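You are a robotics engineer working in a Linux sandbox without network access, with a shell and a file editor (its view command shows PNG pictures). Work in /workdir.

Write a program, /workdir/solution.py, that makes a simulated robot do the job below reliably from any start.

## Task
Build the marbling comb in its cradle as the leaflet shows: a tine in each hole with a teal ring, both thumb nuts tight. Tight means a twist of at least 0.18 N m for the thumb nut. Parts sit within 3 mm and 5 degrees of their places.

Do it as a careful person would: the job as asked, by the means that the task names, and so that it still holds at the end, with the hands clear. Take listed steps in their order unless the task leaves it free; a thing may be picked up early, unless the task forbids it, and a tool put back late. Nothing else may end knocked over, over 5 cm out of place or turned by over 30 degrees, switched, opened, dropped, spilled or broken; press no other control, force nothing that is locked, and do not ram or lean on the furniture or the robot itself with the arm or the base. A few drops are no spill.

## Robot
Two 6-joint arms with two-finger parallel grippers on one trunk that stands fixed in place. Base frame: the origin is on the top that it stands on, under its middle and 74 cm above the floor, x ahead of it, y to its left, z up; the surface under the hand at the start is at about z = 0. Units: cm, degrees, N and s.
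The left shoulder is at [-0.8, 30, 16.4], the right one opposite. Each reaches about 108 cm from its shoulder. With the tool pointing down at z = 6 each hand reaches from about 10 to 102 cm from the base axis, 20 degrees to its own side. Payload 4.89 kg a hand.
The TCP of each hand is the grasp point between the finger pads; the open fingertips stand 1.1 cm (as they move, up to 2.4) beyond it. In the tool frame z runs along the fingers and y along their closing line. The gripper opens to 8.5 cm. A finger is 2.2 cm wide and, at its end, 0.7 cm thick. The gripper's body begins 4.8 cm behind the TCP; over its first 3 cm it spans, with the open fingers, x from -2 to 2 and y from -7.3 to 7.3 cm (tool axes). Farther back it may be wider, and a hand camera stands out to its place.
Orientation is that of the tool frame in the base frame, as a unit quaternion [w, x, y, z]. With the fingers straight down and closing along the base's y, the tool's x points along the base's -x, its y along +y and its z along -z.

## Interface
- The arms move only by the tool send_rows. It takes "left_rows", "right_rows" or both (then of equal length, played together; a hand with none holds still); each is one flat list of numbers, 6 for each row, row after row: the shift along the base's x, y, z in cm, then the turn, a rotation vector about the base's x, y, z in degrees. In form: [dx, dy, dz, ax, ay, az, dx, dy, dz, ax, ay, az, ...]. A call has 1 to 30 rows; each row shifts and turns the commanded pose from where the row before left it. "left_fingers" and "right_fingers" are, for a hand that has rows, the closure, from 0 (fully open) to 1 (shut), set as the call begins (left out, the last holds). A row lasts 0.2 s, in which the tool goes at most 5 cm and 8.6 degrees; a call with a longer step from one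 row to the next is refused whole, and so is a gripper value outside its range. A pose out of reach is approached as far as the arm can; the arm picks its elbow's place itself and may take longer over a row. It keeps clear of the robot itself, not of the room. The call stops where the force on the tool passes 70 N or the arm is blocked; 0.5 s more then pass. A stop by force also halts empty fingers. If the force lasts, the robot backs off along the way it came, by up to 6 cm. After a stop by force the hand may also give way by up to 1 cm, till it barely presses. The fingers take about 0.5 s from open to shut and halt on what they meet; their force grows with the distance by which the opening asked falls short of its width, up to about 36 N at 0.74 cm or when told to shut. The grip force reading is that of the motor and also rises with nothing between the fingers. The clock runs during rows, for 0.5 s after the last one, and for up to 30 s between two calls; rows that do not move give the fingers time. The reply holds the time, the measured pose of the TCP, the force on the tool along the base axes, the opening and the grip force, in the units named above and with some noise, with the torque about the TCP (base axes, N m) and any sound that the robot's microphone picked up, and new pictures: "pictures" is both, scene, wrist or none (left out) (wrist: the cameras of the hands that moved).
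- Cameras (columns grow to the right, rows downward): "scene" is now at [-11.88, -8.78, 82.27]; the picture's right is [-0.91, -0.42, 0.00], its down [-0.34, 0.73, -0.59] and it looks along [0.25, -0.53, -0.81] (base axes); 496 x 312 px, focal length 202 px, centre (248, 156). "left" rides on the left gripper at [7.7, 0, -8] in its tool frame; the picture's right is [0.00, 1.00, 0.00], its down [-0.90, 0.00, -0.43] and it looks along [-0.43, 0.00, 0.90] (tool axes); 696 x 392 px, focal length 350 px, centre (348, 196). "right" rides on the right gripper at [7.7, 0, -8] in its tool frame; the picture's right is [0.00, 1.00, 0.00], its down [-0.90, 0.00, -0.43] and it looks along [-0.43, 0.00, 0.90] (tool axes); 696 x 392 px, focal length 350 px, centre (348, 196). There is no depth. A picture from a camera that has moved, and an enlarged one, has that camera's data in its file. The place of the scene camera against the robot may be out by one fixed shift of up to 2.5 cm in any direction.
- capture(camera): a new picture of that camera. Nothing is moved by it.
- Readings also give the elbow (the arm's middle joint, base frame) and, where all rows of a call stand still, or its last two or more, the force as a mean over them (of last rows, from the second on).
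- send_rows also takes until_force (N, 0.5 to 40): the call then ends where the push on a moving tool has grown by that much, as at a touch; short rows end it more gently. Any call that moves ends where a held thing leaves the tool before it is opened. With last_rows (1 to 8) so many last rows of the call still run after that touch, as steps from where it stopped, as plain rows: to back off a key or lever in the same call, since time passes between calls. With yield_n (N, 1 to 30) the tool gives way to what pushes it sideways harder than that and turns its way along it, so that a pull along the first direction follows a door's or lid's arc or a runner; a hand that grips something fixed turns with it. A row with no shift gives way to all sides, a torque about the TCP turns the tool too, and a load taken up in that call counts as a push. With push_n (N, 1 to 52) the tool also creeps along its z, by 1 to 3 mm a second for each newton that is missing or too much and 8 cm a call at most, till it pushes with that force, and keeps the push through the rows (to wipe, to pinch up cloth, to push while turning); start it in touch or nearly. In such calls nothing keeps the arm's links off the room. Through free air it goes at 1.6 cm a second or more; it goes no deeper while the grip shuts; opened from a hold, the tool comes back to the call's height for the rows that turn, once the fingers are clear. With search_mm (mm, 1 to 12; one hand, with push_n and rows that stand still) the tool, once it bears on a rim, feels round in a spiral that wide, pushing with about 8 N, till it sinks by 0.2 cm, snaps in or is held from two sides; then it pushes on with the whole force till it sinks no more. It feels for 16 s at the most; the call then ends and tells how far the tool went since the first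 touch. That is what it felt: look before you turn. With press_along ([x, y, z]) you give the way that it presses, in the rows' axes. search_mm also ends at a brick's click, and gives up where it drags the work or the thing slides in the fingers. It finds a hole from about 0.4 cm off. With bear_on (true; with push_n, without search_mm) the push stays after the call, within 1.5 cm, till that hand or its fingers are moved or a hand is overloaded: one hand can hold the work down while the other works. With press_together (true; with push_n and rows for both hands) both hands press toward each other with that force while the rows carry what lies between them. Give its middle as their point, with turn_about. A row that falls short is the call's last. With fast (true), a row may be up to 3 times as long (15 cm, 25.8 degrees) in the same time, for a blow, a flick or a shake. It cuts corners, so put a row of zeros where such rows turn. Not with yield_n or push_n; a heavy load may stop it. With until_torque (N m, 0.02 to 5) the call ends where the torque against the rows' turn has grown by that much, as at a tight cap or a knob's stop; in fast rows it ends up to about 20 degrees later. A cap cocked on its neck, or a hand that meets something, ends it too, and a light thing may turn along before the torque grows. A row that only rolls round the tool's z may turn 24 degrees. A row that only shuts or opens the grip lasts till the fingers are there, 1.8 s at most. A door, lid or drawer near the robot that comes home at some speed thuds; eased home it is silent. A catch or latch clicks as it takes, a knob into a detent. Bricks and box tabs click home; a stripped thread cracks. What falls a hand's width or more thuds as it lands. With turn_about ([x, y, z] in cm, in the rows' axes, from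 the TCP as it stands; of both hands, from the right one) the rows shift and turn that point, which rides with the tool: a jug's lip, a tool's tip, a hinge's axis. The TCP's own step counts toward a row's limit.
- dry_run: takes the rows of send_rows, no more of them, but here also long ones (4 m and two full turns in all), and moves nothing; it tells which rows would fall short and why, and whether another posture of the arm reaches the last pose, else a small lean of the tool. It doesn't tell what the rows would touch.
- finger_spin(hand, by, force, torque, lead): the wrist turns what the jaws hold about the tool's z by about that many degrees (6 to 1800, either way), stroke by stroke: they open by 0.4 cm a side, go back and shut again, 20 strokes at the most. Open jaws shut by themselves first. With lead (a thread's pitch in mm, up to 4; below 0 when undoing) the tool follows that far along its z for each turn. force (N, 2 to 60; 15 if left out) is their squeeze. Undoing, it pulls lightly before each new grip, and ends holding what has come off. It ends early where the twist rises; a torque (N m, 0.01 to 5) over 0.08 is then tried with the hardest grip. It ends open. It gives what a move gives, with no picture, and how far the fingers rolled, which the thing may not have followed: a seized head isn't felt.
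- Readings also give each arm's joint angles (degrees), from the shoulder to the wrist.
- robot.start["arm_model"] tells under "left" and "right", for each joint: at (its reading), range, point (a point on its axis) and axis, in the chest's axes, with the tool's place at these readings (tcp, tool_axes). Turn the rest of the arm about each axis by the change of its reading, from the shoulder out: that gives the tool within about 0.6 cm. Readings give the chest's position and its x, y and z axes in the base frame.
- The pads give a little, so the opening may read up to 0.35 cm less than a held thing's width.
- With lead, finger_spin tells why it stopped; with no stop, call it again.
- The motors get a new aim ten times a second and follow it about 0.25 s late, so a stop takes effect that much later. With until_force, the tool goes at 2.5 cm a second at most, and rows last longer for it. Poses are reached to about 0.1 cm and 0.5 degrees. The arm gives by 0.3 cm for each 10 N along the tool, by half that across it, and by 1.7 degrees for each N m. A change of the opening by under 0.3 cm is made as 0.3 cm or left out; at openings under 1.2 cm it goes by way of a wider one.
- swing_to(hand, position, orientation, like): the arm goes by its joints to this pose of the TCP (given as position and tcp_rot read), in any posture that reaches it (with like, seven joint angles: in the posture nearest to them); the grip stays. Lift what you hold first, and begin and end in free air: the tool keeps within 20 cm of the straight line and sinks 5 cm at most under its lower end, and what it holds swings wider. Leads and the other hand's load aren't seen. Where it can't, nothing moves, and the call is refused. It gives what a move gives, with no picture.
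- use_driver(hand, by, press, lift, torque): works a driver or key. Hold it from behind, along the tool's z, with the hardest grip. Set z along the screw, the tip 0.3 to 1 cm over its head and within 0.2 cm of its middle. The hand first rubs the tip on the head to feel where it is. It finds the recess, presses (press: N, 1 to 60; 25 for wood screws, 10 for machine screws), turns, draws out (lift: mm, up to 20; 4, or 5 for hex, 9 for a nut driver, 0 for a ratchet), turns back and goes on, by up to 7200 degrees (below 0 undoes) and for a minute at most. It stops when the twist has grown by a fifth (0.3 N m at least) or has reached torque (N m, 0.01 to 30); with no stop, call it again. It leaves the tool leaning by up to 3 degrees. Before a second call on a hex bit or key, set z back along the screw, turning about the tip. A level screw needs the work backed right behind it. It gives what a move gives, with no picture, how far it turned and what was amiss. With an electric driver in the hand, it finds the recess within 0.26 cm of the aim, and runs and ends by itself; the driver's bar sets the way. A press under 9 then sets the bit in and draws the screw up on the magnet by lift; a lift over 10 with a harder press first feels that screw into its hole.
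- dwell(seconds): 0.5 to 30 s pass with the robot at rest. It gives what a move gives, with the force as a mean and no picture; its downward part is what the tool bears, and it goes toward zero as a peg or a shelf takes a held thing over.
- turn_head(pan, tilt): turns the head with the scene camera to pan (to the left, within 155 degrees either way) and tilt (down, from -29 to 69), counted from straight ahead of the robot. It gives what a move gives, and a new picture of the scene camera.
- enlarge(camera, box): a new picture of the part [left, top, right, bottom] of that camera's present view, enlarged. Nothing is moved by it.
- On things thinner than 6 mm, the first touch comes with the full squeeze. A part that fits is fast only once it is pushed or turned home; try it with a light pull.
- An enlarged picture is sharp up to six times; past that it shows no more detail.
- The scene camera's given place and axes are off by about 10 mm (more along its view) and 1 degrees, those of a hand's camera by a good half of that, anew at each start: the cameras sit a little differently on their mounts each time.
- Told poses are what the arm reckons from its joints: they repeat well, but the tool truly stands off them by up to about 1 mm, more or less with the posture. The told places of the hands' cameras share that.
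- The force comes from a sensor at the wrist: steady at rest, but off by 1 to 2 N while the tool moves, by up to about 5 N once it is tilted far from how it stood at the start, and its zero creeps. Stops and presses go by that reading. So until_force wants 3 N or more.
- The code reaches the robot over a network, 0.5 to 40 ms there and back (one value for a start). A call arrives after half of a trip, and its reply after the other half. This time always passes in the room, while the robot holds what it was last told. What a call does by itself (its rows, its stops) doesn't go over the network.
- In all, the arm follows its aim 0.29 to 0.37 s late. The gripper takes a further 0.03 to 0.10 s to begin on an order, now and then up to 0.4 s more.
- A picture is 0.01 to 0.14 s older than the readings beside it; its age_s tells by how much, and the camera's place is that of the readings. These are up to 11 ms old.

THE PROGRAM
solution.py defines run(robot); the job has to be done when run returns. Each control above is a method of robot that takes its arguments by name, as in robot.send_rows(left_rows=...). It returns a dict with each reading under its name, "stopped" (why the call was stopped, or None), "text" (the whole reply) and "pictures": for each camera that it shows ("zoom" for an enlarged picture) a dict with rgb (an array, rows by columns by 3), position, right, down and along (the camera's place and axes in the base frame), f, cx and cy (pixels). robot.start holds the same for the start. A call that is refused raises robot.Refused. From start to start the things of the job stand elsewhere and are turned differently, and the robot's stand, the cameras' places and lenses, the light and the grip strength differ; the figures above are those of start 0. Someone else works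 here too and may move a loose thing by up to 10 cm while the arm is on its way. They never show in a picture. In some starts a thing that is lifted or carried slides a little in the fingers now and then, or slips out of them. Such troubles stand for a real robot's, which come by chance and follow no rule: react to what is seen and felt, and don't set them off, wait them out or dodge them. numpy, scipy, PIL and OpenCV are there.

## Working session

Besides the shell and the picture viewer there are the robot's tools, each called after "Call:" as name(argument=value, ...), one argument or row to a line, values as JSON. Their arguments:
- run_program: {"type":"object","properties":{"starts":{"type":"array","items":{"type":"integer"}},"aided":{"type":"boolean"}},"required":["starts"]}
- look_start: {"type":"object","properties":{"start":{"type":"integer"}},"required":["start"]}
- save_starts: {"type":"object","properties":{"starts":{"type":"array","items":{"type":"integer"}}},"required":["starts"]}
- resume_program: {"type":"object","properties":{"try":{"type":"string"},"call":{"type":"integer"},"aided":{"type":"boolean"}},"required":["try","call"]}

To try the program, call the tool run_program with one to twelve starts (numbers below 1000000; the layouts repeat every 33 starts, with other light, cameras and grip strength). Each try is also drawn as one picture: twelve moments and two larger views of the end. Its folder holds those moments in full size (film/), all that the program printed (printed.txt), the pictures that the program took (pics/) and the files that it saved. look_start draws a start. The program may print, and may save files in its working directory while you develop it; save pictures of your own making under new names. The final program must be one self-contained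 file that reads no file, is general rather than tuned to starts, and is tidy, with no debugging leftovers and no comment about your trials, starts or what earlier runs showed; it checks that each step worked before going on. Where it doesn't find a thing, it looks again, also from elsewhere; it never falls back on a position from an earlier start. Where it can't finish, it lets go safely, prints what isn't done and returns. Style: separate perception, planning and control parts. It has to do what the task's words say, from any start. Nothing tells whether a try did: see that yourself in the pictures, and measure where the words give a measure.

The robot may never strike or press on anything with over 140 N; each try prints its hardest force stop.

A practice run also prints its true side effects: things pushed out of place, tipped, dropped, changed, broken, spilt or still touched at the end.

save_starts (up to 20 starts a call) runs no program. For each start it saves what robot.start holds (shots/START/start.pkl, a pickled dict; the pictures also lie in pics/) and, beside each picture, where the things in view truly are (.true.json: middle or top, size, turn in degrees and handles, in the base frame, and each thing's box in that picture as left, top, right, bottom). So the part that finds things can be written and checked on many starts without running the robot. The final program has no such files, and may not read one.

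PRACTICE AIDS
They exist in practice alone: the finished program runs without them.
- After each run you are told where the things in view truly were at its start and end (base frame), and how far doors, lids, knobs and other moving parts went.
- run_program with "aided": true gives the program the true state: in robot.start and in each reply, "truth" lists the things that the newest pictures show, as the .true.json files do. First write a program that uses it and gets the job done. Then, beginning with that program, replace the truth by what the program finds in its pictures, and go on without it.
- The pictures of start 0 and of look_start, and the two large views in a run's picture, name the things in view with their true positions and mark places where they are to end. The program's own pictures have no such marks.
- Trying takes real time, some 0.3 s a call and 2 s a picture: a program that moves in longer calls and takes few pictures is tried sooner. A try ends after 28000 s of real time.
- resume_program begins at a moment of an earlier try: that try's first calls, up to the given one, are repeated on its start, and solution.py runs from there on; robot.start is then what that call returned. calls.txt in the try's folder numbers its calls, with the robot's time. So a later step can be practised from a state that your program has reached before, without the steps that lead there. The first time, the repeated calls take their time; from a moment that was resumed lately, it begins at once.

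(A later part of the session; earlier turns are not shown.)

Call:
run_program(
  starts=[2,0,23,4,5,9],
)

```text
start 2: the program ran to its end; ended at 2196 s after 1582 calls; force stops 0; side effects: none; picture: runs/030_start2/film.png
truly, at the start (base frame, cm): comb spine middle [27.7, -20.9, 2.4], turned -19.0 degrees; comb tine middle [29.5, -1.1, 3.3], turned -126.0 degrees; comb tine middle [30.4, -71.4, 3.3], turned -76.0 degrees; comb tine middle [31.5, -75.3, 3.3], turned -76.0 degrees; comb tine middle [32.7, -79.1, 3.3], turned -76.0 degrees; comb handle bar middle [17.2, -59.6, 1.8], turned -24.0 degrees; thumb nut middle [49.1, -12.3, 0.7], turned 134.0 degrees; thumb nut middle [35.8, -54.7, 0.7], turned -70.0 degrees; tine holder middle [31.6, -75.3, 1.4], turned -74.0 degrees; tine holder middle [27.0, -4.2, 1.4], turned -128.0 degrees; walnut bow tie middle [34.0, 9.5, 0.7], turned 8.0 degrees; walnut bow tie middle [28.5, 9.5, 0.7], turned 3.0 degrees; walnut bow tie middle [23.0, 9.5, 0.7], turned -6.0 degrees; walnut bow tie middle [17.5, 9.5, 0.7], turned 4.0 degrees; short frame bar middle [23.0, 19.1, 0.9], turned -3.0 degrees
truly, at the end (base frame, cm): comb spine middle [20.5, -41.0, 7.2], turned -90.0 degrees; comb handle bar middle [20.5, -40.9, 9.0], turned 90.0 degrees; thumb nut middle [20.5, -30.6, 9.1], turned 15.0 degrees; thumb nut middle [20.5, -51.4, 9.1], turned -115.0 degrees; frame leaflet middle [51.9, 45.0, 13.3], turned -90.0 degrees; short frame bar middle [23.0, 27.1, 0.9], turned 3.0 degrees; walnut bow tie middle [34.0, 9.5, 0.7], turned 8.0 degrees; short frame bar middle [23.0, 19.1, 0.9], turned -3.0 degrees; walnut bow tie middle [28.5, 9.5, 0.7], turned 3.0 degrees
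[1336] A step failed, as the nut does not get tight.
[1582] The comb is built and both nuts are tight.
[1582] END 2195.7 cpu 71

start 0: the program ran to its end; ended at 2135 s after 1574 calls; force stops 0; side effects: none; picture: runs/030_start0/film.png
truly, at the start (base frame, cm): comb spine middle [26.2, -26.3, 2.4], turned 168.0 degrees; comb tine middle [33.4, -75.9, 3.3], turned -83.0 degrees; comb tine middle [33.9, -79.9, 3.3], turned -83.0 degrees; comb handle bar middle [21.6, -65.6, 1.8], turned -2.0 degrees; thumb nut middle [35.7, -46.0, 0.7], turned -63.0 degrees; comb leaflet middle [55.9, -42.9, 13.3], turned -84.0 degrees; tine holder middle [34.0, -79.9, 1.4], turned -81.0 degrees
truly, at the end (base frame, cm): comb spine middle [20.5, -46.0, 7.2], turned 90.0 degrees; comb handle bar middle [20.5, -46.0, 9.0], turned -90.0 degrees; thumb nut middle [20.4, -56.4, 9.1], turned -45.0 degrees; thumb nut middle [20.5, -35.6, 9.1], turned 180.0 degrees; frame leaflet middle [51.9, 40.0, 13.3], turned -90.0 degrees; walnut bow tie middle [34.0, 4.5, 0.7], turned 8.0 degrees
[1574] The comb is built and both nuts are tight.
[1574] END 2134.6 cpu 67

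start 23: the program ran to its end; ended at 1366 s after 922 calls; force stops 0; side effects: none; picture: runs/030_start23/film.png
truly, at the start (base frame, cm): comb spine middle [32.2, 29.8, 2.4], turned -39.0 degrees; comb tine middle [39.8, 47.7, 3.3], turned -121.0 degrees; comb tine middle [37.6, 44.3, 3.3], turned -121.0 degrees; comb tine middle [35.5, 41.0, 3.3], turned -121.0 degrees; comb handle bar middle [20.6, 9.8, 1.8], turned 16.0 degrees; thumb nut middle [55.8, 34.9, 0.7], turned -155.0 degrees; comb leaflet middle [40.9, 0.4, 13.3], turned -130.0 degrees; tine holder middle [37.6, 44.4, 1.4], turned -123.0 degrees; walnut bow tie middle [47.4, 58.0, 0.7], turned -41.0 degrees; walnut bow tie middle [51.3, 54.1, 0.7], turned -51.0 degrees; walnut bow tie middle [55.1, 50.2, 0.7], turned -42.0 degrees; short frame bar middle [58.1, 60.9, 0.9], turned -48.0 degrees; walnut bow tie middle [59.0, 46.3, 0.7], turned -37.0 degrees
truly, at the end (base frame, cm): comb spine middle [13.8, 20.2, 7.2], turned 45.0 degrees; comb handle bar middle [13.7, 20.2, 9.0], turned 45.0 degrees; thumb nut middle [21.2, 27.5, 9.1], turned 33.0 degrees; thumb nut middle [6.4, 12.8, 9.1], turned -43.0 degrees; comb leaflet middle [40.9, 0.4, 13.3], turned -130.0 degrees
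[922] The comb is built and both nuts are tight.
[922] END 1366.0 cpu 58

start 4: the program ran to its end; ended at 1751 s after 1251 calls; force stops 0; side effects: none; picture: runs/030_start4/film.png
truly, at the start (base frame, cm): comb spine middle [27.0, -16.1, 2.4], turned 14.0 degrees; comb tine middle [21.1, 1.7, 3.3], turned -84.0 degrees; comb tine middle [21.4, -2.3, 3.3], turned -84.0 degrees; comb tine middle [21.7, -6.3, 3.3], turned -84.0 degrees; comb tine middle [20.5, -62.8, 3.3], turned -67.0 degrees; comb handle bar middle [53.1, -68.4, 1.8], turned -123.0 degrees; thumb nut middle [31.5, -1.7, 0.7], turned -112.0 degrees; thumb nut middle [31.0, -53.9, 0.7], turned 147.0 degrees; comb leaflet middle [53.2, -27.2, 13.3], turned -96.0 degrees; tine holder middle [21.4, -2.3, 1.4], turned -86.0 degrees; walnut bow tie middle [34.0, 14.5, 0.7], turned 8.0 degrees; tine holder middle [22.2, -66.4, 1.4], turned -65.0 degrees; walnut bow tie middle [28.5, 14.5, 0.7], turned 3.0 degrees
truly, at the end (base frame, cm): comb spine middle [20.5, -36.0, 7.2], turned 90.0 degrees; comb tine middle [19.6, -28.4, 4.3], turned -48.0 degrees; comb handle bar middle [20.4, -35.9, 9.0], turned 90.0 degrees; thumb nut middle [20.5, -25.6, 9.1], turned -173.0 degrees; thumb nut middle [20.5, -46.4, 9.1], turned 100.0 degrees; frame leaflet middle [51.9, 50.0, 13.3], turned -90.0 degrees; walnut bow tie middle [34.0, 14.5, 0.7], turned 8.0 degrees; walnut bow tie middle [28.5, 14.5, 0.7], turned 3.0 degrees
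[297] Trying again, as the fingers missed the thumb nut.
[305] Trying again, as the thumb nut is not where it was.
[1251] The comb is built and both nuts are tight.
[1251] END 1751.4 cpu 56

start 5: the program ran to its end; ended at 2536 s after 1891 calls; force stops 0; side effects: none; picture: runs/030_start5/film.png
truly, at the start (base frame, cm): comb spine middle [26.4, -23.3, 2.4], turned -10.0 degrees; comb tine middle [34.9, -69.3, 3.3], turned -111.0 degrees; comb tine middle [33.5, -73.1, 3.3], turned -111.0 degrees; comb tine middle [32.2, -76.9, 3.3], turned -111.0 degrees; comb handle bar middle [35.3, -41.3, 1.8], turned -87.0 degrees; thumb nut middle [33.3, -6.4, 0.7], turned -69.0 degrees; thumb nut middle [29.3, -57.0, 0.7], turned 161.0 degrees; tine holder middle [23.9, -9.7, 1.4], turned -101.0 degrees; walnut bow tie middle [34.0, 9.5, 0.7], turned 8.0 degrees; tine holder middle [33.5, -73.1, 1.4], turned -109.0 degrees; walnut bow tie middle [28.5, 9.5, 0.7], turned 3.0 degrees; walnut bow tie middle [17.5, 9.5, 0.7], turned 4.0 degrees; short frame bar middle [23.0, 19.1, 0.9], turned -3.0 degrees
truly, at the end (base frame, cm): comb spine middle [20.5, -41.0, 7.2], turned 90.0 degrees; comb handle bar middle [20.4, -40.9, 9.0], turned -90.0 degrees; thumb nut middle [20.5, -30.6, 9.1], turned -134.0 degrees; thumb nut middle [20.5, -51.4, 9.1], turned 157.0 degrees; frame leaflet middle [51.9, 45.0, 13.3], turned -90.0 degrees
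[117] Trying again, as the tine was not found again.
[243] Trying again, as the tine is not where it was.
[1270] A step failed, as the nut does not get tight.
[1891] The comb is built and both nuts are tight.
[1891] END 2535.6 cpu 66

start 9: the program ran to its end; ended at 1367 s after 986 calls; force stops 0; side effects: none; picture: runs/030_start9/film.png
truly, at the start (base frame, cm): comb spine middle [14.1, -22.6, 2.4], turned 30.0 degrees; comb tine middle [12.3, -73.2, 3.3], turned -72.0 degrees; comb tine middle [13.5, -77.0, 3.3], turned -72.0 degrees; comb tine middle [15.0, -80.8, 3.3], turned -72.0 degrees; comb handle bar middle [27.0, -59.1, 1.8], turned -148.0 degrees; thumb nut middle [30.4, -36.4, 0.7], turned -126.0 degrees; thumb nut middle [22.0, -74.8, 0.7], turned 68.0 degrees; tine holder middle [25.2, -5.8, 1.4], turned -115.0 degrees; tine holder middle [13.6, -77.0, 1.4], turned -70.0 degrees; walnut bow tie middle [17.5, 9.5, 0.7], turned 4.0 degrees; short frame bar middle [23.0, 19.1, 0.9], turned -3.0 degrees
truly, at the end (base frame, cm): comb spine middle [20.5, -41.0, 7.2], turned 90.0 degrees; comb handle bar middle [20.5, -40.9, 9.2], turned -90.0 degrees; thumb nut middle [20.4, -51.4, 9.6], turned -100.0 degrees; thumb nut middle [20.5, -30.6, 9.0], turned -123.0 degrees; frame leaflet middle [51.9, 45.0, 13.3], turned -90.0 degrees; short frame bar middle [23.0, 27.1, 0.9], turned 3.0 degrees; short frame bar middle [23.0, 19.1, 0.9], turned -3.0 degrees
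[56] Trying again, as the fingers missed the thumb nut.
[60] Trying again, as the thumb nut is not where it was.
[154] Trying again, as the tine was not found again.
[419] Trying again, as the tine is not where it was.
[986] The comb is built and both nuts are tight.
[986] END 1366.9 cpu 71
```

```bash
cd /workdir/runs && ls 030_start9 && grep -n "##" 030_start9/trace.txt | tail -70 | cut -c1-260
```

```text
calls.txt
film
film.png
pics
printed.txt
solution.py
states.pkl
trace.txt
666:##    base 0.0 0.0 [-0.06  0.02 -0.03 -0.04  0.01  0.06]
667:##    seated 0.89 0.7 [ 0.02 -0.21 -0.07 -0.27 -0.1   0.22] [ 0.06 -0.21 -0.02 -0.02 -0.21 -0.11]
672:## 632 carry thumb nut right 2.0 [ 30.4 -36.4   0. ] [ 20.4 -51.4   9. ]
674:##    confirm thumb nut 1.0 1.0 [-0.02  0.06  0.   -0.   -0.    0.  ]
677:##    confirm thumb nut 1.0 0.98 [-0.02 -0.03  0.   -0.   -0.   -0.  ]
686:##    held 0.96 0.85 [-0.03 -0.04  0.02  0.07 -0.86 -0.05]
691:##    held 0.98 0.84 [ 0.04  0.02 -0.02 -0.06 -0.    0.04]
692:##    base 1.0 0.06 [ 0.01  0.11 -0.03  0.03 -0.    0.06]
698:##    held 0.95 0.84 [-0.    0.01  0.   -0.08  0.    0.05]
699:##    base 1.0 0.06 [-0.   -0.03  0.01  0.01  0.01  0.05]
704:##    lowered 0.0 0.0 0.0 [ 0.6 -0.9  4.3]
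708:##    base 1.0 0.14 [-0.03 -0.   -0.04 -0.07  0.12 -0.08]
709:##    seated 0.97 1.0 [ 0.04  0.05  0.09 -0.03  0.06 -0.  ] [0.04 0.05 0.09]
712:## 660 screw right 52.5 7.3
715:##    nut 0.99 [ 0.05  0.12  0.03  0.06 -0.12 -0.  ]
723:##    stroke 52 [ 3.9 -2.8  4.7] 0.05
731:##    stroke 52 [ 4.  -3.5  4.7] -0.0
739:##    stroke 52 [ 2.2 -0.5  1.2] 0.04
747:##    stroke 52 [ 3.3 -3.   1.4] 0.03
755:##    stroke 52 [ 3.7 -3.1  0.8] 0.05
766:## 738 carry thumb nut right 0.7 [ 32.1 -30.1   0. ] [ 20.5 -30.6   9. ]
768:##    confirm thumb nut 0.95 1.0 [ 0.  0.  0. -0.  0. -0.]
771:##    confirm thumb nut 0.95 1.0 [-0.04  0.01  0.   -0.    0.   -0.  ]
780:##    held 0.98 0.91 [-0.06 -0.05  0.01 -0.27 -1.47  0.06]
785:##    held 0.96 0.9 [ 0.02 -0.   -0.01 -0.18 -0.26  0.04]
786:##    base 1.0 0.34 [-0.03  0.09 -0.02 -0.13 -0.1   0.09]
792:##    held 0.97 0.9 [-0.01 -0.   -0.   -0.04 -0.15  0.01]
793:##    base 1.0 0.34 [-0.02 -0.02 -0.03 -0.1  -0.02  0.03]
798:##    lowered 0.0 0.0 0.02 [ 0.  -1.2  4.6]
802:##    base 1.0 0.34 [-0.01  0.03 -0.    0.02  0.01  0.05]
803:##    seated 0.95 1.0 [-0.01  0.02 -0.03 -0.08  0.03  0.  ] [-0.01  0.02 -0.03]
810:## 779 screw left 210.0 1.8
813:##    nut 0.89 [-0.05  0.02  0.03 -0.08  0.    0.  ]
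822:##    stroke 210 [1.4 1.  0.8] 0.06
830:##    stroke 210 [0.7 1.6 0.6] 0.06
839:##    stroke 210 [1.9 1.8 0.3] 0.07
848:##    stroke 210 [1.5 0.8 0.1] 0.05
857:##    stroke 210 [1.6 0.5 0.4] 0.04
866:##    stroke 210 [1.7 1.9 0.2] 0.07
875:##    stroke 210 [1.4 1.3 0.3] 0.07
884:##    stroke 210 [2.7 2.1 0.6] 0.08
893:##    stroke 210 [1.9 0.9 0.5] 0.06
900:## 982 screw left 210.0 1.8
903:##    nut 0.97 [ 0.05 -0.    0.07 -0.08  0.02  0.  ]
914:##    idle [ 0.01 -0.01 -0.    0.02 -0.01 -0.   -0.   -0.02 -0.04]
944:##    steps [ 0.    0.01  0.04  0.04  0.02  0.02  0.01 -0.    0.03  0.02  0.03  0.04 -0.04  0.02 -0.    0.    0.04  0.02  0.    0.03  0.02  0.04  0.04  0.05] [ 0.4 -0.1  1.2] -inf
974:##    steps [ 0.    0.02  0.03  0.03  0.05  0.03 -0.01  0.02  0.01  0.02  0.04 -0.01  0.02  0.01  0.02  0.03  0.01  0.02 -0.01  0.02  0.05  0.02  0.04  0.04] [0.5 0.1 0.8] -inf
1004:##    steps [ 0.    0.04  0.04  0.02  0.01  0.03  0.    0.03 -0.01 -0.01  0.01  0.04  0.05  0.03  0.03 -0.01  0.02  0.03  0.03  0.03  0.05  0.02  0.06  0.05] [0.9 0.  1.1] -inf
1034:##    steps [ 0.    0.05  0.04  0.03  0.03  0.04  0.01  0.02  0.02 -0.02  0.02  0.04 -0.    0.04  0.01  0.02  0.01  0.04  0.03  0.05  0.05  0.04  0.05  0.05] [0.9 1.  1. ] -inf
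1070:##    steps [0.   0.03 0.03 0.02 0.01 0.03 0.02 0.02 0.01 0.01 0.03 0.05 0.05 0.07 0.11 0.14 0.12 0.13 0.13 0.11 0.15 0.14 0.14 0.13 0.17 0.18 0.19 0.2  0.2  0.25] [ 1.6 -2.9  0.4] -inf
1108:##    steps [0.   0.23 0.25 0.24 0.23 0.24 0.26 0.28 0.3  0.28 0.24 0.24 0.25 0.26 0.25 0.29 0.3  0.29 0.34 0.33 0.36 0.22 0.32 0.33 0.34 0.36] [1.6 3.4 0.6] 0.27
1114:## 1237 screw left 45.0 8.0
1117:##    nut 1.0 [ 0.01  0.02  0.12 -0.02 -0.    0.  ]
1128:##    idle [-0.13 -0.1  -0.14 -0.16 -0.14 -0.05 -0.14 -0.13 -0.13]
1152:##    steps [ 0.    0.2   0.11  0.18  0.2   0.2   0.23  0.21  0.13  0.16  0.17  0.15  0.13  0.1   0.11  0.1   0.02 -0.1 ] [ 1.7 -0.2  2.2] -inf
1175:##    steps [0.   0.12 0.07 0.11 0.16 0.12 0.15 0.16 0.19 0.18 0.42] [-0.7  0.1  2.2] 0.31
1181:## 1308 screw left 210.0 1.8
1184:##    nut 0.97 [ 0.08  0.03  0.   -0.08  0.07  0.  ]
1195:##    idle [-0.    0.01  0.01 -0.   -0.01  0.01 -0.   -0.01 -0.02]
1214:##    steps [0.   0.22 0.3  0.3  0.33 0.33 0.37] [ 0.8 -0.2 -0.5] 0.3
1221:##    base 1.0 0.34 [ 0.03  0.06 -0.05 -0.04 -0.04 -0.21]
1222:##    seated 0.3 0.63 [-0.08 -0.11  0.26 -1.68 -3.89  0.19] [-0.06 -0.11  0.54 -0.11 -0.12 -0.02]
1223:##    base 1.0 0.34 [-0.02 -0.   -0.07 -0.07 -0.03 -0.21]
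1224:##    seated 0.97 1.0 [-0.02 -0.08  0.1   0.06 -0.15  0.  ] [-0.03 -0.08  0.1 ]
1225:##    base 1.0 0.34 [ 0.06 -0.01 -0.07  0.05 -0.04 -0.24]
1226:##    seated 0.95 1.0 [-0.02 -0.05 -0.01 -0.1   0.05 -0.  ] [-0.02 -0.05 -0.01]
1230:##    base 0.81 0.35 [ 0.05 -0.07  0.01  0.08 -0.06 -0.28]
1231:##    seated 0.67 0.64 [-0.07  0.04  0.18 -1.17  7.36  0.21] [-0.03  0.04  0.38 -0.12  0.04 -0.02]
1234:## The comb is built and both nuts are tight.
1235:## END 1366.9 cpu 71
```

View /workdir/runs/030_start9/film.png

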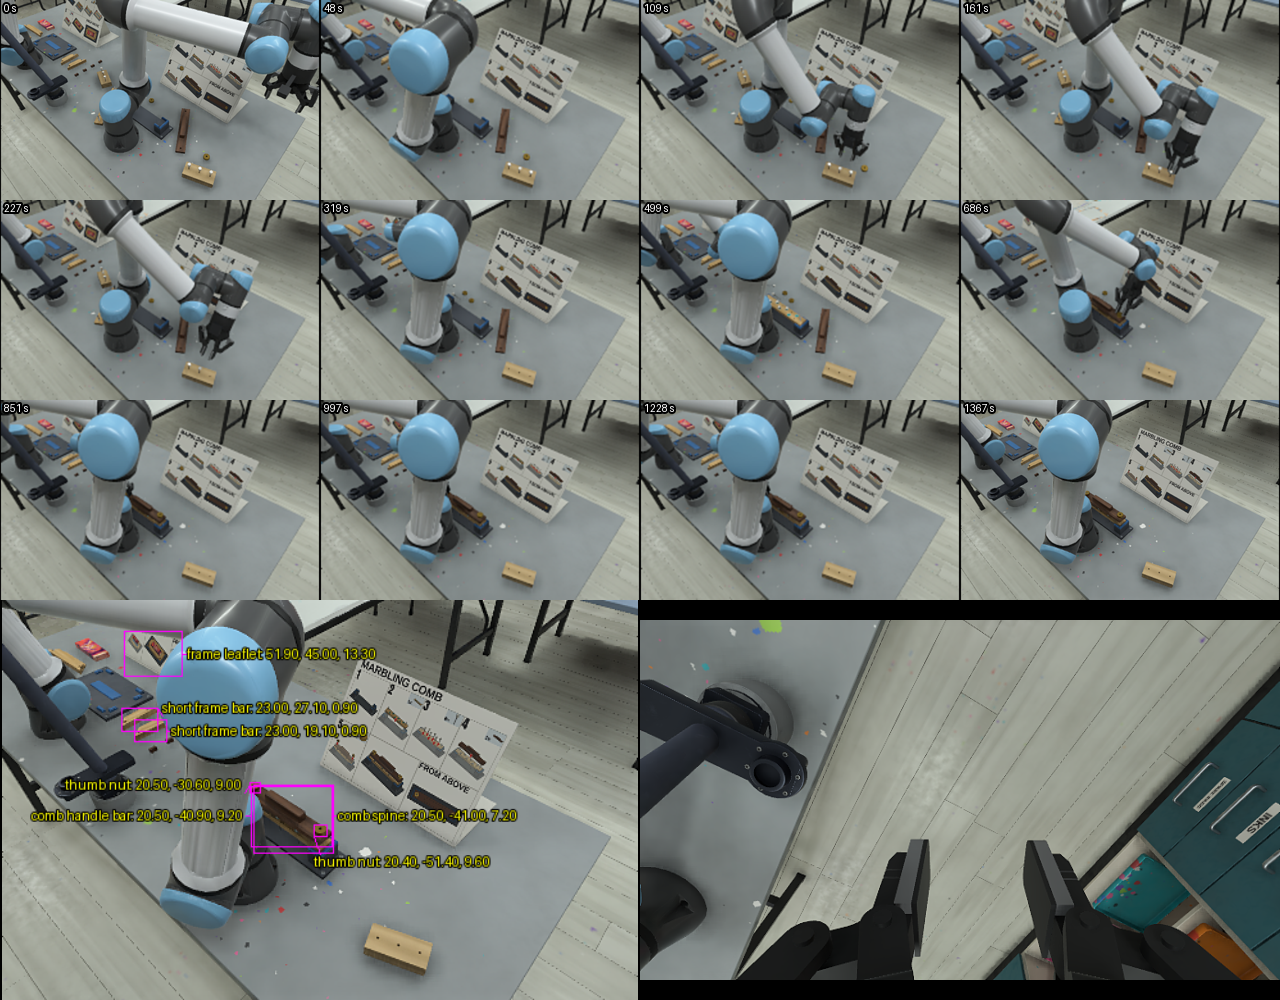

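```bash
cd /workdir/runs && sed -n 712,766p 030_start9/trace.txt | cut -c1-250; sed -n 1114,1181p 030_start9/trace.txt | cut -c1-200
```

```text
## 660 screw right 52.5 7.3
520 660.4 capture
521 660.4 enlarge
##    nut 0.99 [ 0.05  0.12  0.03  0.06 -0.12 -0.  ]
522 664.8 send_rows r n9 d[-5.85 -3.8 -5.53 -0.02 -0.39 -0.22] {'until_force': 8} p[21.76 -50.44 11.62] F[1.9 -0.6 1.5] T[0.2 0.03 -0.15] o3.78 g0.2 
523 666.4 send_rows r n5 d[-0.5 0.47 0.0 -0.0 -0.0 26.25]  p[21.28 -49.93 11.61] F[1.5 -2.0 1.3] T[0.39 0.06 -0.24] o3.78 g0.1 
524 667.3 send_rows r n1 d[-0.05 -0.07 -0.03 -0.3 -0.0 0.33]  p[21.17 -49.98 11.6] F[1.5 -1.7 1.2] T[0.36 0.08 -0.24] o3.78 g0.1 
525 668.1 send_rows r n1 d[0.06 -0.02 -0.02 0.37 -0.03 -0.12]  p[21.23 -50.07 11.49] F[1.6 -1.4 1.6] T[0.35 0.05 -0.22] o3.78 g0.1 
526 669.1 send_rows r n1 d[0.0 0.07 0.09 -0.02 0.34 -0.17]  p[21.3 -49.96 11.58] F[1.5 -1.1 1.3] T[0.31 0.06 -0.21] o3.78 g0.1 
527 670.1 send_rows r n1 d[0.0 0.0 0.0 0.0 0.0 0.0] {'right_fingers': 1.0} p[21.34 -49.94 11.61] F[3.6 -1.5 1.8] T[0.24 0.02 -0.23] o2.5 g41.2 
528 674.6 send_rows r n13 d[0.74 -1.1 -0.01 0.0 0.0 -52.5] {'until_torque': 0.3} p[22.09 -51.13 11.68] F[3.9 -2.8 4.7] T[0.0 0.06 0.1] o2.46 g40.6 
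##    stroke 52 [ 3.9 -2.8  4.7] 0.05
529 676.0 send_rows r n1 d[0.0 0.0 0.0 0.0 0.0 0.0] {'right_fingers': 0.55} p[22.1 -51.14 11.67] F[1.7 0.2 1.0] T[0.02 0.02 0.01] o3.78 g0.0 
530 678.5 send_rows r n9 d[-0.74 1.1 0.0 0.0 0.0 52.5]  p[21.27 -50.0 11.63] F[1.2 -1.8 1.0] T[0.33 0.07 -0.21] o3.78 g0.0 
531 679.3 send_rows r n1 d[-0.04 0.0 -0.06 -0.36 -0.51 0.21]  p[21.26 -49.98 11.53] F[1.4 -1.5 0.8] T[0.28 0.1 -0.21] o3.78 g0.2 
532 680.2 send_rows r n1 d[-0.03 -0.02 0.04 0.22 0.24 0.15]  p[21.18 -50.04 11.59] F[1.6 -1.6 1.2] T[0.33 0.08 -0.26] o3.78 g0.2 
533 681.0 send_rows r n1 d[0.05 0.04 -0.02 -0.13 -0.08 -0.31]  p[21.26 -49.96 11.58] F[2.0 -1.8 1.3] T[0.36 0.12 -0.29] o3.78 g0.1 
534 682.0 send_rows r n1 d[0.0 0.0 0.0 0.0 0.0 0.0] {'right_fingers': 1.0} p[21.3 -49.95 11.59] F[3.3 -1.3 1.2] T[0.3 0.03 -0.21] o2.46 g40.7 
535 686.5 send_rows r n13 d[0.74 -1.1 -0.01 0.0 0.0 -52.5] {'until_torque': 0.3} p[22.05 -51.12 11.62] F[4.0 -3.5 4.7] T[0.06 0.01 0.06] o2.42 g41.2 
##    stroke 52 [ 4.  -3.5  4.7] -0.0
536 688.0 send_rows r n1 d[0.0 0.0 0.0 0.0 0.0 0.0] {'right_fingers': 0.55} p[22.05 -51.12 11.62] F[1.6 0.3 1.5] T[0.01 -0.03 0.02] o3.78 g0.1 
537 690.4 send_rows r n9 d[-0.74 1.1 0.0 0.0 0.0 52.5]  p[21.3 -50.03 11.55] F[1.8 -1.8 1.2] T[0.36 0.11 -0.26] o3.78 g0.1 
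538 691.2 send_rows r n1 d[-0.07 0.03 0.0 0.24 0.31 0.29]  p[21.24 -49.95 11.55] F[1.8 -1.7 1.3] T[0.34 0.11 -0.26] o3.78 g0.0 
539 692.1 send_rows r n1 d[-0.01 -0.05 0.0 -0.11 -0.01 -0.17]  p[21.16 -50.0 11.55] F[1.9 -1.7 1.2] T[0.34 0.11 -0.26] o3.78 g0.0 
540 692.9 send_rows r n1 d[0.07 0.0 0.0 -0.11 -0.01 -0.17]  p[21.17 -50.0 11.55] F[1.8 -1.6 1.5] T[0.34 0.09 -0.27] o3.78 g0.0 
541 694.0 send_rows r n1 d[0.0 0.0 0.0 0.0 0.0 0.0] {'right_fingers': 1.0} p[21.22 -50.03 11.59] F[2.0 -1.7 1.7] T[0.34 0.02 -0.25] o2.42 g40.7 
542 697.6 send_rows r n13 d[0.74 -1.1 -0.01 0.0 0.0 -52.5] {'until_torque': 0.3} p[21.99 -51.15 11.55] F[2.2 -0.5 1.2] T[0.0 0.04 0.05] o2.42 g40.5 
##    stroke 52 [ 2.2 -0.5  1.2] 0.04
543 698.7 send_rows r n1 d[0.0 0.0 0.0 0.0 0.0 0.0] {'right_fingers': 0.55} p[21.99 -51.15 11.55] F[1.9 0.2 1.1] T[0.02 0.04 -0.01] o3.78 g0.0 
544 701.1 send_rows r n9 d[-0.74 1.1 0.0 0.0 0.0 52.5]  p[21.26 -50.04 11.53] F[2.0 -1.7 1.2] T[0.34 0.13 -0.29] o3.78 g0.1 
545 702.0 send_rows r n1 d[-0.03 0.04 0.01 0.31 -0.24 0.38]  p[21.26 -50.03 11.52] F[1.6 -1.9 1.2] T[0.36 0.08 -0.25] o3.78 g0.0 
546 702.8 send_rows r n1 d[-0.03 0.03 0.02 -0.03 0.16 -0.15]  p[21.17 -49.96 11.64] F[1.9 -1.9 1.2] T[0.36 0.11 -0.27] o3.78 g0.1 
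547 703.6 send_rows r n1 d[0.06 -0.04 -0.1 -0.37 -0.28 -0.1]  p[21.25 -50.05 11.53] F[1.8 -1.2 1.4] T[0.31 0.1 -0.22] o3.78 g0.0 
548 704.9 send_rows r n1 d[0.0 0.0 0.0 0.0 0.0 0.0] {'right_fingers': 1.0} p[21.27 -50.06 11.54] F[2.6 -1.6 1.5] T[0.27 0.06 -0.26] o2.42 g40.9 
549 709.7 send_rows r n13 d[0.74 -1.1 -0.01 0.0 0.0 -52.5] {'until_torque': 0.3} p[22.04 -51.14 11.55] F[3.3 -3.0 1.4] T[-0.01 -0.09 0.08] o2.42 g41.0 
##    stroke 52 [ 3.3 -3.   1.4] 0.03
550 710.8 send_rows r n1 d[0.0 0.0 0.0 0.0 0.0 0.0] {'right_fingers': 0.55} p[21.95 -51.07 11.54] F[2.1 -0.3 1.2] T[0.06 0.03 -0.06] o3.78 g0.1 
551 713.2 send_rows r n9 d[-0.74 1.1 0.0 0.0 0.0 52.5]  p[21.29 -50.03 11.53] F[1.7 -1.9 1.6] T[0.39 0.06 -0.26] o3.78 g0.0 
552 714.1 send_rows r n1 d[-0.06 0.03 -0.01 0.21 -0.06 0.1]  p[21.2 -49.93 11.51] F[2.1 -1.9 0.9] T[0.33 0.15 -0.31] o3.78 g0.1 
553 714.9 send_rows r n1 d[0.03 -0.07 0.01 -0.04 0.38 0.11]  p[21.22 -50.08 11.5] F[1.5 -1.3 1.0] T[0.29 0.1 -0.2] o3.78 g0.1 
554 715.7 send_rows r n1 d[0.01 0.08 0.02 -0.14 -0.27 0.06]  p[21.28 -50.02 11.49] F[1.8 -1.7 1.2] T[0.33 0.09 -0.27] o3.78 g0.1 
555 716.8 send_rows r n1 d[0.0 0.0 0.0 0.0 0.0 0.0] {'right_fingers': 1.0} p[21.25 -49.92 11.52] F[2.9 -0.7 1.5] T[0.36 0.04 -0.24] o2.42 g41.4 
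556 721.2 send_rows r n13 d[0.74 -1.1 -0.01 0.0 0.0 -52.5] {'until_torque': 0.3} p[22.03 -51.11 11.53] F[3.7 -3.1 0.8] T[0.05 -0.01 0.1] o2.42 g41.0 
##    stroke 52 [ 3.7 -3.1  0.8] 0.05
557 722.3 send_rows r n1 d[0.0 0.0 0.0 0.0 0.0 0.0] {'right_fingers': 0.55} p[21.94 -51.04 11.53] F[2.0 0.4 1.4] T[0.02 0.01 0.02] o3.78 g0.0 
558 724.7 send_rows r n9 d[-0.74 1.1 0.0 0.0 0.0 52.5]  p[21.23 -50.01 11.48] F[1.7 -1.5 1.1] T[0.31 0.1 -0.25] o3.78 g0.1 
559 725.8 send_rows r n1 d[0.0 0.0 0.0 0.0 0.0 0.0] {'right_fingers': 1.0} p[21.24 -50.0 11.48] F[2.5 -1.5 1.4] T[0.32 0.12 -0.31] o2.42 g41.4 
560 730.3 send_rows r n13 d[0.74 -1.1 -0.01 0.0 0.0 -52.5] {'until_torque': 0.3} p[22.0 -51.12 11.49] F[2.4 -0.6 0.8] T[0.01 0.1 0.04] o2.42 g41.0 stopped in row 13 (right hand): the torque grew by the amount asked; the commanded pose is now the meas
561 731.4 send_rows r n1 d[0.0 0.0 0.0 0.0 0.0 0.0] {'right_fingers': 0.55} p[22.0 -51.12 11.49] F[1.6 0.2 0.8] T[0.02 0.03 -0.01] o3.78 g0.1 
562 733.0 send_rows r n5 d[-0.24 0.63 0.0 0.0 0.0 26.11]  p[21.79 -50.5 11.47] F[2.4 -0.7 1.4] T[0.2 0.07 -0.21] o3.78 g0.0 
563 735.5 send_rows r n9 d[5.89 3.96 5.53 0.0 0.0 0.0]  p[27.65 -46.54 17.04] F[2.1 -0.8 0.7] T[0.16 0.11 -0.21] o3.78 g0.0 
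564 735.5 dry_run
565 735.5 dry_run
566 738.0 send_rows r n8 d[5.92 17.92 -5.43 24.81 -31.36 11.38]  p[33.6 -28.58 11.66] F[0.9 -1.2 1.7] T[0.19 0.07 -0.03] o3.78 g0.1 
## 738 carry thumb nut right 0.7 [ 32.1 -30.1   0. ] [ 20.5 -30.6   9. ]
## 1237 screw left 45.0 8.0
884 1236.6 capture
885 1236.6 enlarge
##    nut 1.0 [ 0.01  0.02  0.12 -0.02 -0.    0.  ]
886 1241.0 send_rows l n9 d[-2.27 -4.16 -7.62 0.07 -0.18 -0.2] {'until_force': 8} p[20.88 -50.81 11.83] F[1.6 0.5 2.8] T[0.09 0.16 -0.1] o3.82 g0.0 
887 1242.7 send_rows l n5 d[-0.29 0.1 0.0 0.0 -0.0 22.5]  p[20.56 -50.63 11.82] F[1.3 0.0 2.2] T[0.11 0.19 -0.12] o3.82 g0.0 
888 1243.7 send_rows l n2 d[0.08 -0.01 0.0 0.0 0.0 -5.63]  p[20.67 -50.69 11.77] F[0.9 -0.5 2.1] T[0.16 0.13 -0.09] o3.82 g0.0 
889 1244.7 send_rows l n2 d[0.07 -0.02 0.0 0.0 -0.0 -5.62]  p[20.74 -50.71 11.76] F[1.5 -0.6 2.3] T[0.18 0.2 -0.13] o3.82 g0.1 
890 1245.8 send_rows l n2 d[0.07 -0.03 0.0 -0.0 0.0 -5.62]  p[20.78 -50.74 11.79] F[2.0 -0.1 2.1] T[0.09 0.26 -0.15] o3.82 g0.1 
891 1246.8 send_rows l n2 d[0.07 -0.04 0.0 0.0 0.0 -5.62]  p[20.86 -50.75 11.8] F[1.7 -0.1 1.9] T[0.09 0.22 -0.13] o3.82 g0.1 
892 1247.9 send_rows l n2 d[0.06 -0.04 0.0 0.0 -0.0 -5.63]  p[20.94 -50.79 11.8] F[0.9 0.5 1.9] T[-0.01 0.1 -0.05] o3.82 g0.1 
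893 1248.9 send_rows l n2 d[0.06 -0.05 0.0 0.0 -0.0 -5.62]  p[20.98 -50.82 11.79] F[2.3 -0.2 2.5] T[0.11 0.22 -0.13] o3.82 g0.0 
894 1250.0 send_rows l n2 d[0.06 -0.05 0.0 -0.0 0.0 -5.63]  p[21.07 -50.89 11.79] F[1.6 -0.2 2.1] T[0.08 0.16 -0.12] o3.82 g0.0 
895 1251.0 send_rows l n2 d[0.05 -0.06 0.0 0.0 0.0 -5.63]  p[21.11 -50.93 11.82] F[1.5 -0.3 2.3] T[0.1 0.12 -0.12] o3.82 g0.1 
##    idle [-0.13 -0.1  -0.14 -0.16 -0.14 -0.05 -0.14 -0.13 -0.13]
896 1253.2 send_rows l n8 d[-0.52 0.3 0.0 -0.0 -0.0 45.0]  p[20.66 -50.69 11.85] F[1.3 -0.2 1.9] T[0.13 0.19 -0.12] o3.82 g0.0 
897 1254.1 send_rows l n1 d[-0.11 0.07 -0.08 0.01 -0.12 0.63]  p[20.47 -50.6 11.79] F[1.3 -0.4 1.7] T[0.12 0.2 -0.11] o3.82 g0.0 
898 1254.9 send_rows l n1 d[0.08 -0.02 -0.02 -0.41 0.23 -0.3]  p[20.58 -50.59 11.75] F[1.5 -0.4 2.1] T[0.17 0.21 -0.13] o3.82 g0.0 
899 1255.8 send_rows l n1 d[-0.03 -0.03 0.02 0.36 0.22 0.11]  p[20.51 -50.67 11.76] F[0.7 -0.8 1.3] T[0.13 0.13 -0.07] o3.82 g0.1 
900 1256.8 send_rows l n1 d[0.0 0.0 0.0 0.0 0.0 0.0] {'left_fingers': 1.0} p[20.51 -50.67 11.76] F[0.5 -0.2 1.4] T[0.09 0.13 -0.07] o2.57 g40.8 
901 1258.1 send_rows l n3 d[0.05 -0.01 -0.0 -0.0 -0.0 -4.0]  p[20.55 -50.66 11.76] F[-0.1 -0.7 1.5] T[0.05 0.12 0.08] o2.57 g40.8 
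902 1259.1 send_rows l n2 d[0.03 -0.01 -0.0 -0.0 0.0 -2.0]  p[20.59 -50.67 11.76] F[1.3 -0.2 2.1] T[0.11 0.21 0.0] o2.57 g41.0 
903 1260.4 send_rows l n3 d[0.05 -0.01 -0.0 0.0 0.0 -4.0]  p[20.67 -50.67 11.76] F[0.4 -0.5 1.8] T[0.13 0.12 0.06] o2.57 g40.3 
904 1261.4 send_rows l n2 d[0.03 -0.01 -0.0 0.0 -0.0 -2.0]  p[20.7 -50.68 11.76] F[0.9 -0.5 2.2] T[0.15 0.13 0.08] o2.57 g40.5 
905 1262.5 send_rows l n2 d[0.03 -0.01 -0.0 -0.0 -0.0 -2.0]  p[20.72 -50.7 11.75] F[1.1 -0.6 2.2] T[0.13 0.1 0.08] o2.61 g40.4 
906 1263.5 send_rows l n2 d[0.03 -0.01 -0.0 0.0 0.0 -2.0]  p[20.75 -50.69 11.73] F[-0.7 -2.2 2.5] T[0.11 0.13 0.11] o2.61 g41.3 
907 1264.5 send_rows l n2 d[0.02 -0.01 -0.0 -0.0 -0.0 -2.0]  p[20.78 -50.71 11.74] F[0.7 -0.8 1.9] T[0.14 0.17 0.09] o2.61 g40.5 
908 1265.6 send_rows l n2 d[0.02 -0.01 -0.0 0.0 -0.0 -2.0]  p[20.8 -50.73 11.74] F[0.6 -0.7 2.6] T[0.08 0.18 0.01] o2.61 g41.0 
909 1266.6 send_rows l n2 d[0.02 -0.01 -0.0 -0.0 0.0 -2.0]  p[20.8 -50.76 11.77] F[0.8 -0.5 2.4] T[0.1 0.14 0.04] o2.61 g41.4 
910 1267.7 send_rows l n2 d[0.02 -0.01 -0.0 0.0 -0.0 -2.0]  p[20.84 -50.75 11.77] F[0.5 0.6 1.7] T[0.08 0.14 0.04] o2.61 g41.3 
911 1268.7 send_rows l n2 d[0.02 -0.01 -0.0 -0.0 0.0 -2.0]  p[20.85 -50.77 11.76] F[0.9 0.0 2.8] T[0.07 0.12 0.03] o2.61 g40.8 
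912 1269.8 send_rows l n2 d[0.02 -0.02 -0.0 0.0 -0.0 -2.0]  p[20.86 -50.8 11.74] F[0.9 0.0 2.5] T[0.1 0.11 0.01] o2.61 g40.5 
913 1270.8 send_rows l n2 d[0.02 -0.02 -0.0 0.0 0.0 -2.0]  p[20.87 -50.82 11.74] F[1.2 -0.2 2.4] T[0.14 0.14 -0.02] o2.61 g40.9 
914 1272.1 send_rows l n3 d[0.04 -0.03 -0.0 -0.0 0.0 -4.0]  p[20.97 -50.87 11.76] F[0.8 0.1 3.0] T[0.06 0.18 -0.01] o2.57 g40.6 
915 1273.3 send_rows l n3 d[0.04 -0.04 -0.0 0.0 -0.0 -4.0]  p[21.0 -50.9 11.77] F[1.5 0.7 2.5] T[-0.04 0.12 -0.02] o2.57 g41.1 
916 1274.5 send_rows l n3 d[0.04 -0.04 -0.0 -0.0 -0.0 -4.0]  p[21.04 -50.94 11.77] F[1.7 0.2 2.7] T[-0.01 0.01 -0.1] o2.54 g41.0 
917 1275.6 send_rows l n2 d[0.03 -0.03 -0.0 -0.0 0.0 -3.0]  p[21.04 -50.98 11.78] F[1.7 -0.2 2.2] T[-0.04 0.1 -0.22] o2.46 g40.5 
918 1276.7 send_rows l n1 d[0.0 0.0 0.0 0.0 0.0 0.0] {'left_fingers': 0.55} p[21.12 -50.92 11.76] F[1.4 0.5 2.6] T[0.01 0.09 -0.03] o3.82 g0.1 
##    steps [ 0.    0.2   0.11  0.18  0.2   0.2   0.23  0.21  0.13  0.16  0.17  0.15  0.13  0.1   0.11  0.1   0.02 -0.1 ] [ 1.7 -0.2  2.2] -inf
919 1278.9 send_rows l n8 d[-0.52 0.3 0.0 -0.0 -0.0 45.0]  p[20.61 -50.69 11.76] F[1.2 -0.2 2.6] T[0.16 0.18 -0.09] o3.82 g0.0 
920 1279.7 send_rows l n1 d[-0.06 0.07 -0.01 -0.18 -0.3 -0.07]  p[20.51 -50.59 11.7] F[1.3 0.0 1.9] T[0.09 0.2 -0.1] o3.82 g0.1 
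921 1280.6 send_rows l n1 d[0.04 -0.03 0.05 0.17 0.01 -0.08]  p[20.53 -50.59 11.78] F[1.0 -0.3 1.7] T[0.13 0.17 -0.1] o3.82 g0.0 
922 1281.4 send_rows l n1 d[0.02 -0.03 -0.03 0.17 0.01 -0.08]  p[20.58 -50.68 11.7] F[0.8 -0.3 2.0] T[0.14 0.14 -0.09] o3.82 g0.1 
923 1282.7 send_rows l n1 d[0.0 0.0 0.0 0.0 0.0 0.0] {'left_fingers': 1.0} p[20.58 -50.66 11.72] F[1.2 1.1 2.1] T[0.1 0.16 -0.18] o2.46 g40.7 
924 1283.9 send_rows l n3 d[0.05 -0.01 -0.0 -0.0 -0.0 -4.0]  p[20.62 -50.66 11.72] F[0.8 -0.3 2.3] T[0.16 0.1 0.0] o2.42 g41.0 
925 1285.2 send_rows l n3 d[0.05 -0.01 -0.0 0.0 0.0 -4.0]  p[20.65 -50.66 11.7] F[0.5 -0.4 1.4] T[0.07 0.19 -0.05] o2.42 g41.5 
926 1286.4 send_rows l n3 d[0.05 -0.02 -0.0 0.0 0.0 -4.0]  p[20.68 -50.67 11.7] F[0.4 0.2 1.8] T[0.04 0.16 -0.01] o2.42 g41.2 
927 1287.7 send_rows l n3 d[0.05 -0.02 -0.0 -0.0 -0.0 -4.0]  p[20.73 -50.67 11.71] F[-0.5 -1.1 1.8] T[-0.04 0.07 0.03] o2.42 g40.8 
928 1288.7 send_rows l n2 d[0.02 -0.01 -0.0 -0.0 -0.0 -2.0]  p[20.81 -50.7 11.72] F[0.2 -0.5 2.0] T[0.11 0.08 0.0] o2.42 g40.6 
929 1289.7 send_rows l n2 d[0.02 -0.01 -0.0 0.0 -0.0 -2.0]  p[20.82 -50.71 11.72] F[0.6 0.1 2.5] T[0.02 0.18 0.03] o2.42 g41.0 
930 1290.8 send_rows l n2 d[0.02 -0.01 -0.0 -0.0 0.0 -2.0]  p[20.84 -50.72 11.72] F[0.9 0.6 2.8] T[0.1 0.13 0.04] o2.42 g40.7 
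931 1291.8 send_rows l n2 d[0.02 -0.01 -0.0 0.0 -0.0 -2.0]  p[20.84 -50.74 11.72] F[-0.4 -0.4 2.0] T[0.13 0.12 0.06] o2.42 g40.7 
932 1292.9 send_rows l n2 d[0.02 -0.01 -0.0 -0.0 0.0 -2.0]  p[20.86 -50.75 11.72] F[0.6 0.2 2.3] T[0.1 0.13 0.06] o2.42 g40.7 
933 1293.9 send_rows l n2 d[0.02 -0.02 -0.0 0.0 -0.0 -2.0]  p[20.85 -50.77 11.72] F[-0.5 0.8 2.4] T[0.1 0.2 0.29] o2.42 g40.8 
934 1294.9 dwell
935 1295.9 dwell
936 1297.0 dwell
937 1298.0 send_rows l n1 d[0.0 0.0 0.0 0.0 0.0 0.0] {'left_fingers': 0.55} p[20.93 -50.85 11.7] F[1.6 0.3 2.6] T[0.09 0.17 -0.08] o3.78 g0.1 
938 1299.0 dwell
939 1300.0 dwell
940 1301.0 dwell
##    steps [0.   0.12 0.07 0.11 0.16 0.12 0.15 0.16 0.19 0.18 0.42] [-0.7  0.1  2.2] 0.31
941 1301.9 send_rows l n1 d[0.0 0.0 0.0 0.0 0.0 0.0] {'left_fingers': 0.55} p[20.93 -50.85 11.71] F[1.5 0.3 2.6] T[0.09 0.17 -0.07] o3.78 g0.0 
942 1302.9 send_rows l n2 d[-0.06 0.04 0.0 -0.0 0.0 5.5]  p[20.89 -50.75 11.75] F[1.8 0.3 2.6] T[0.09 0.2 -0.11] o3.78 g0.0 
943 1305.4 send_rows l n9 d[2.41 4.1 7.64 0.0 0.0 0.0]  p[23.32 -46.64 19.35] F[1.1 -0.4 2.1] T[0.13 0.12 -0.1] o3.78 g0.0 
944 1305.4 dry_run
945 1307.9 send_rows l n7 d[-2.32 18.04 0.66 18.48 -7.83 14.98]  p[20.91 -28.59 20.03] F[0.9 0.1 0.5] T[-0.01 0.16 -0.01] o3.78 g0.0 
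## 1308 screw left 210.0 1.8
```

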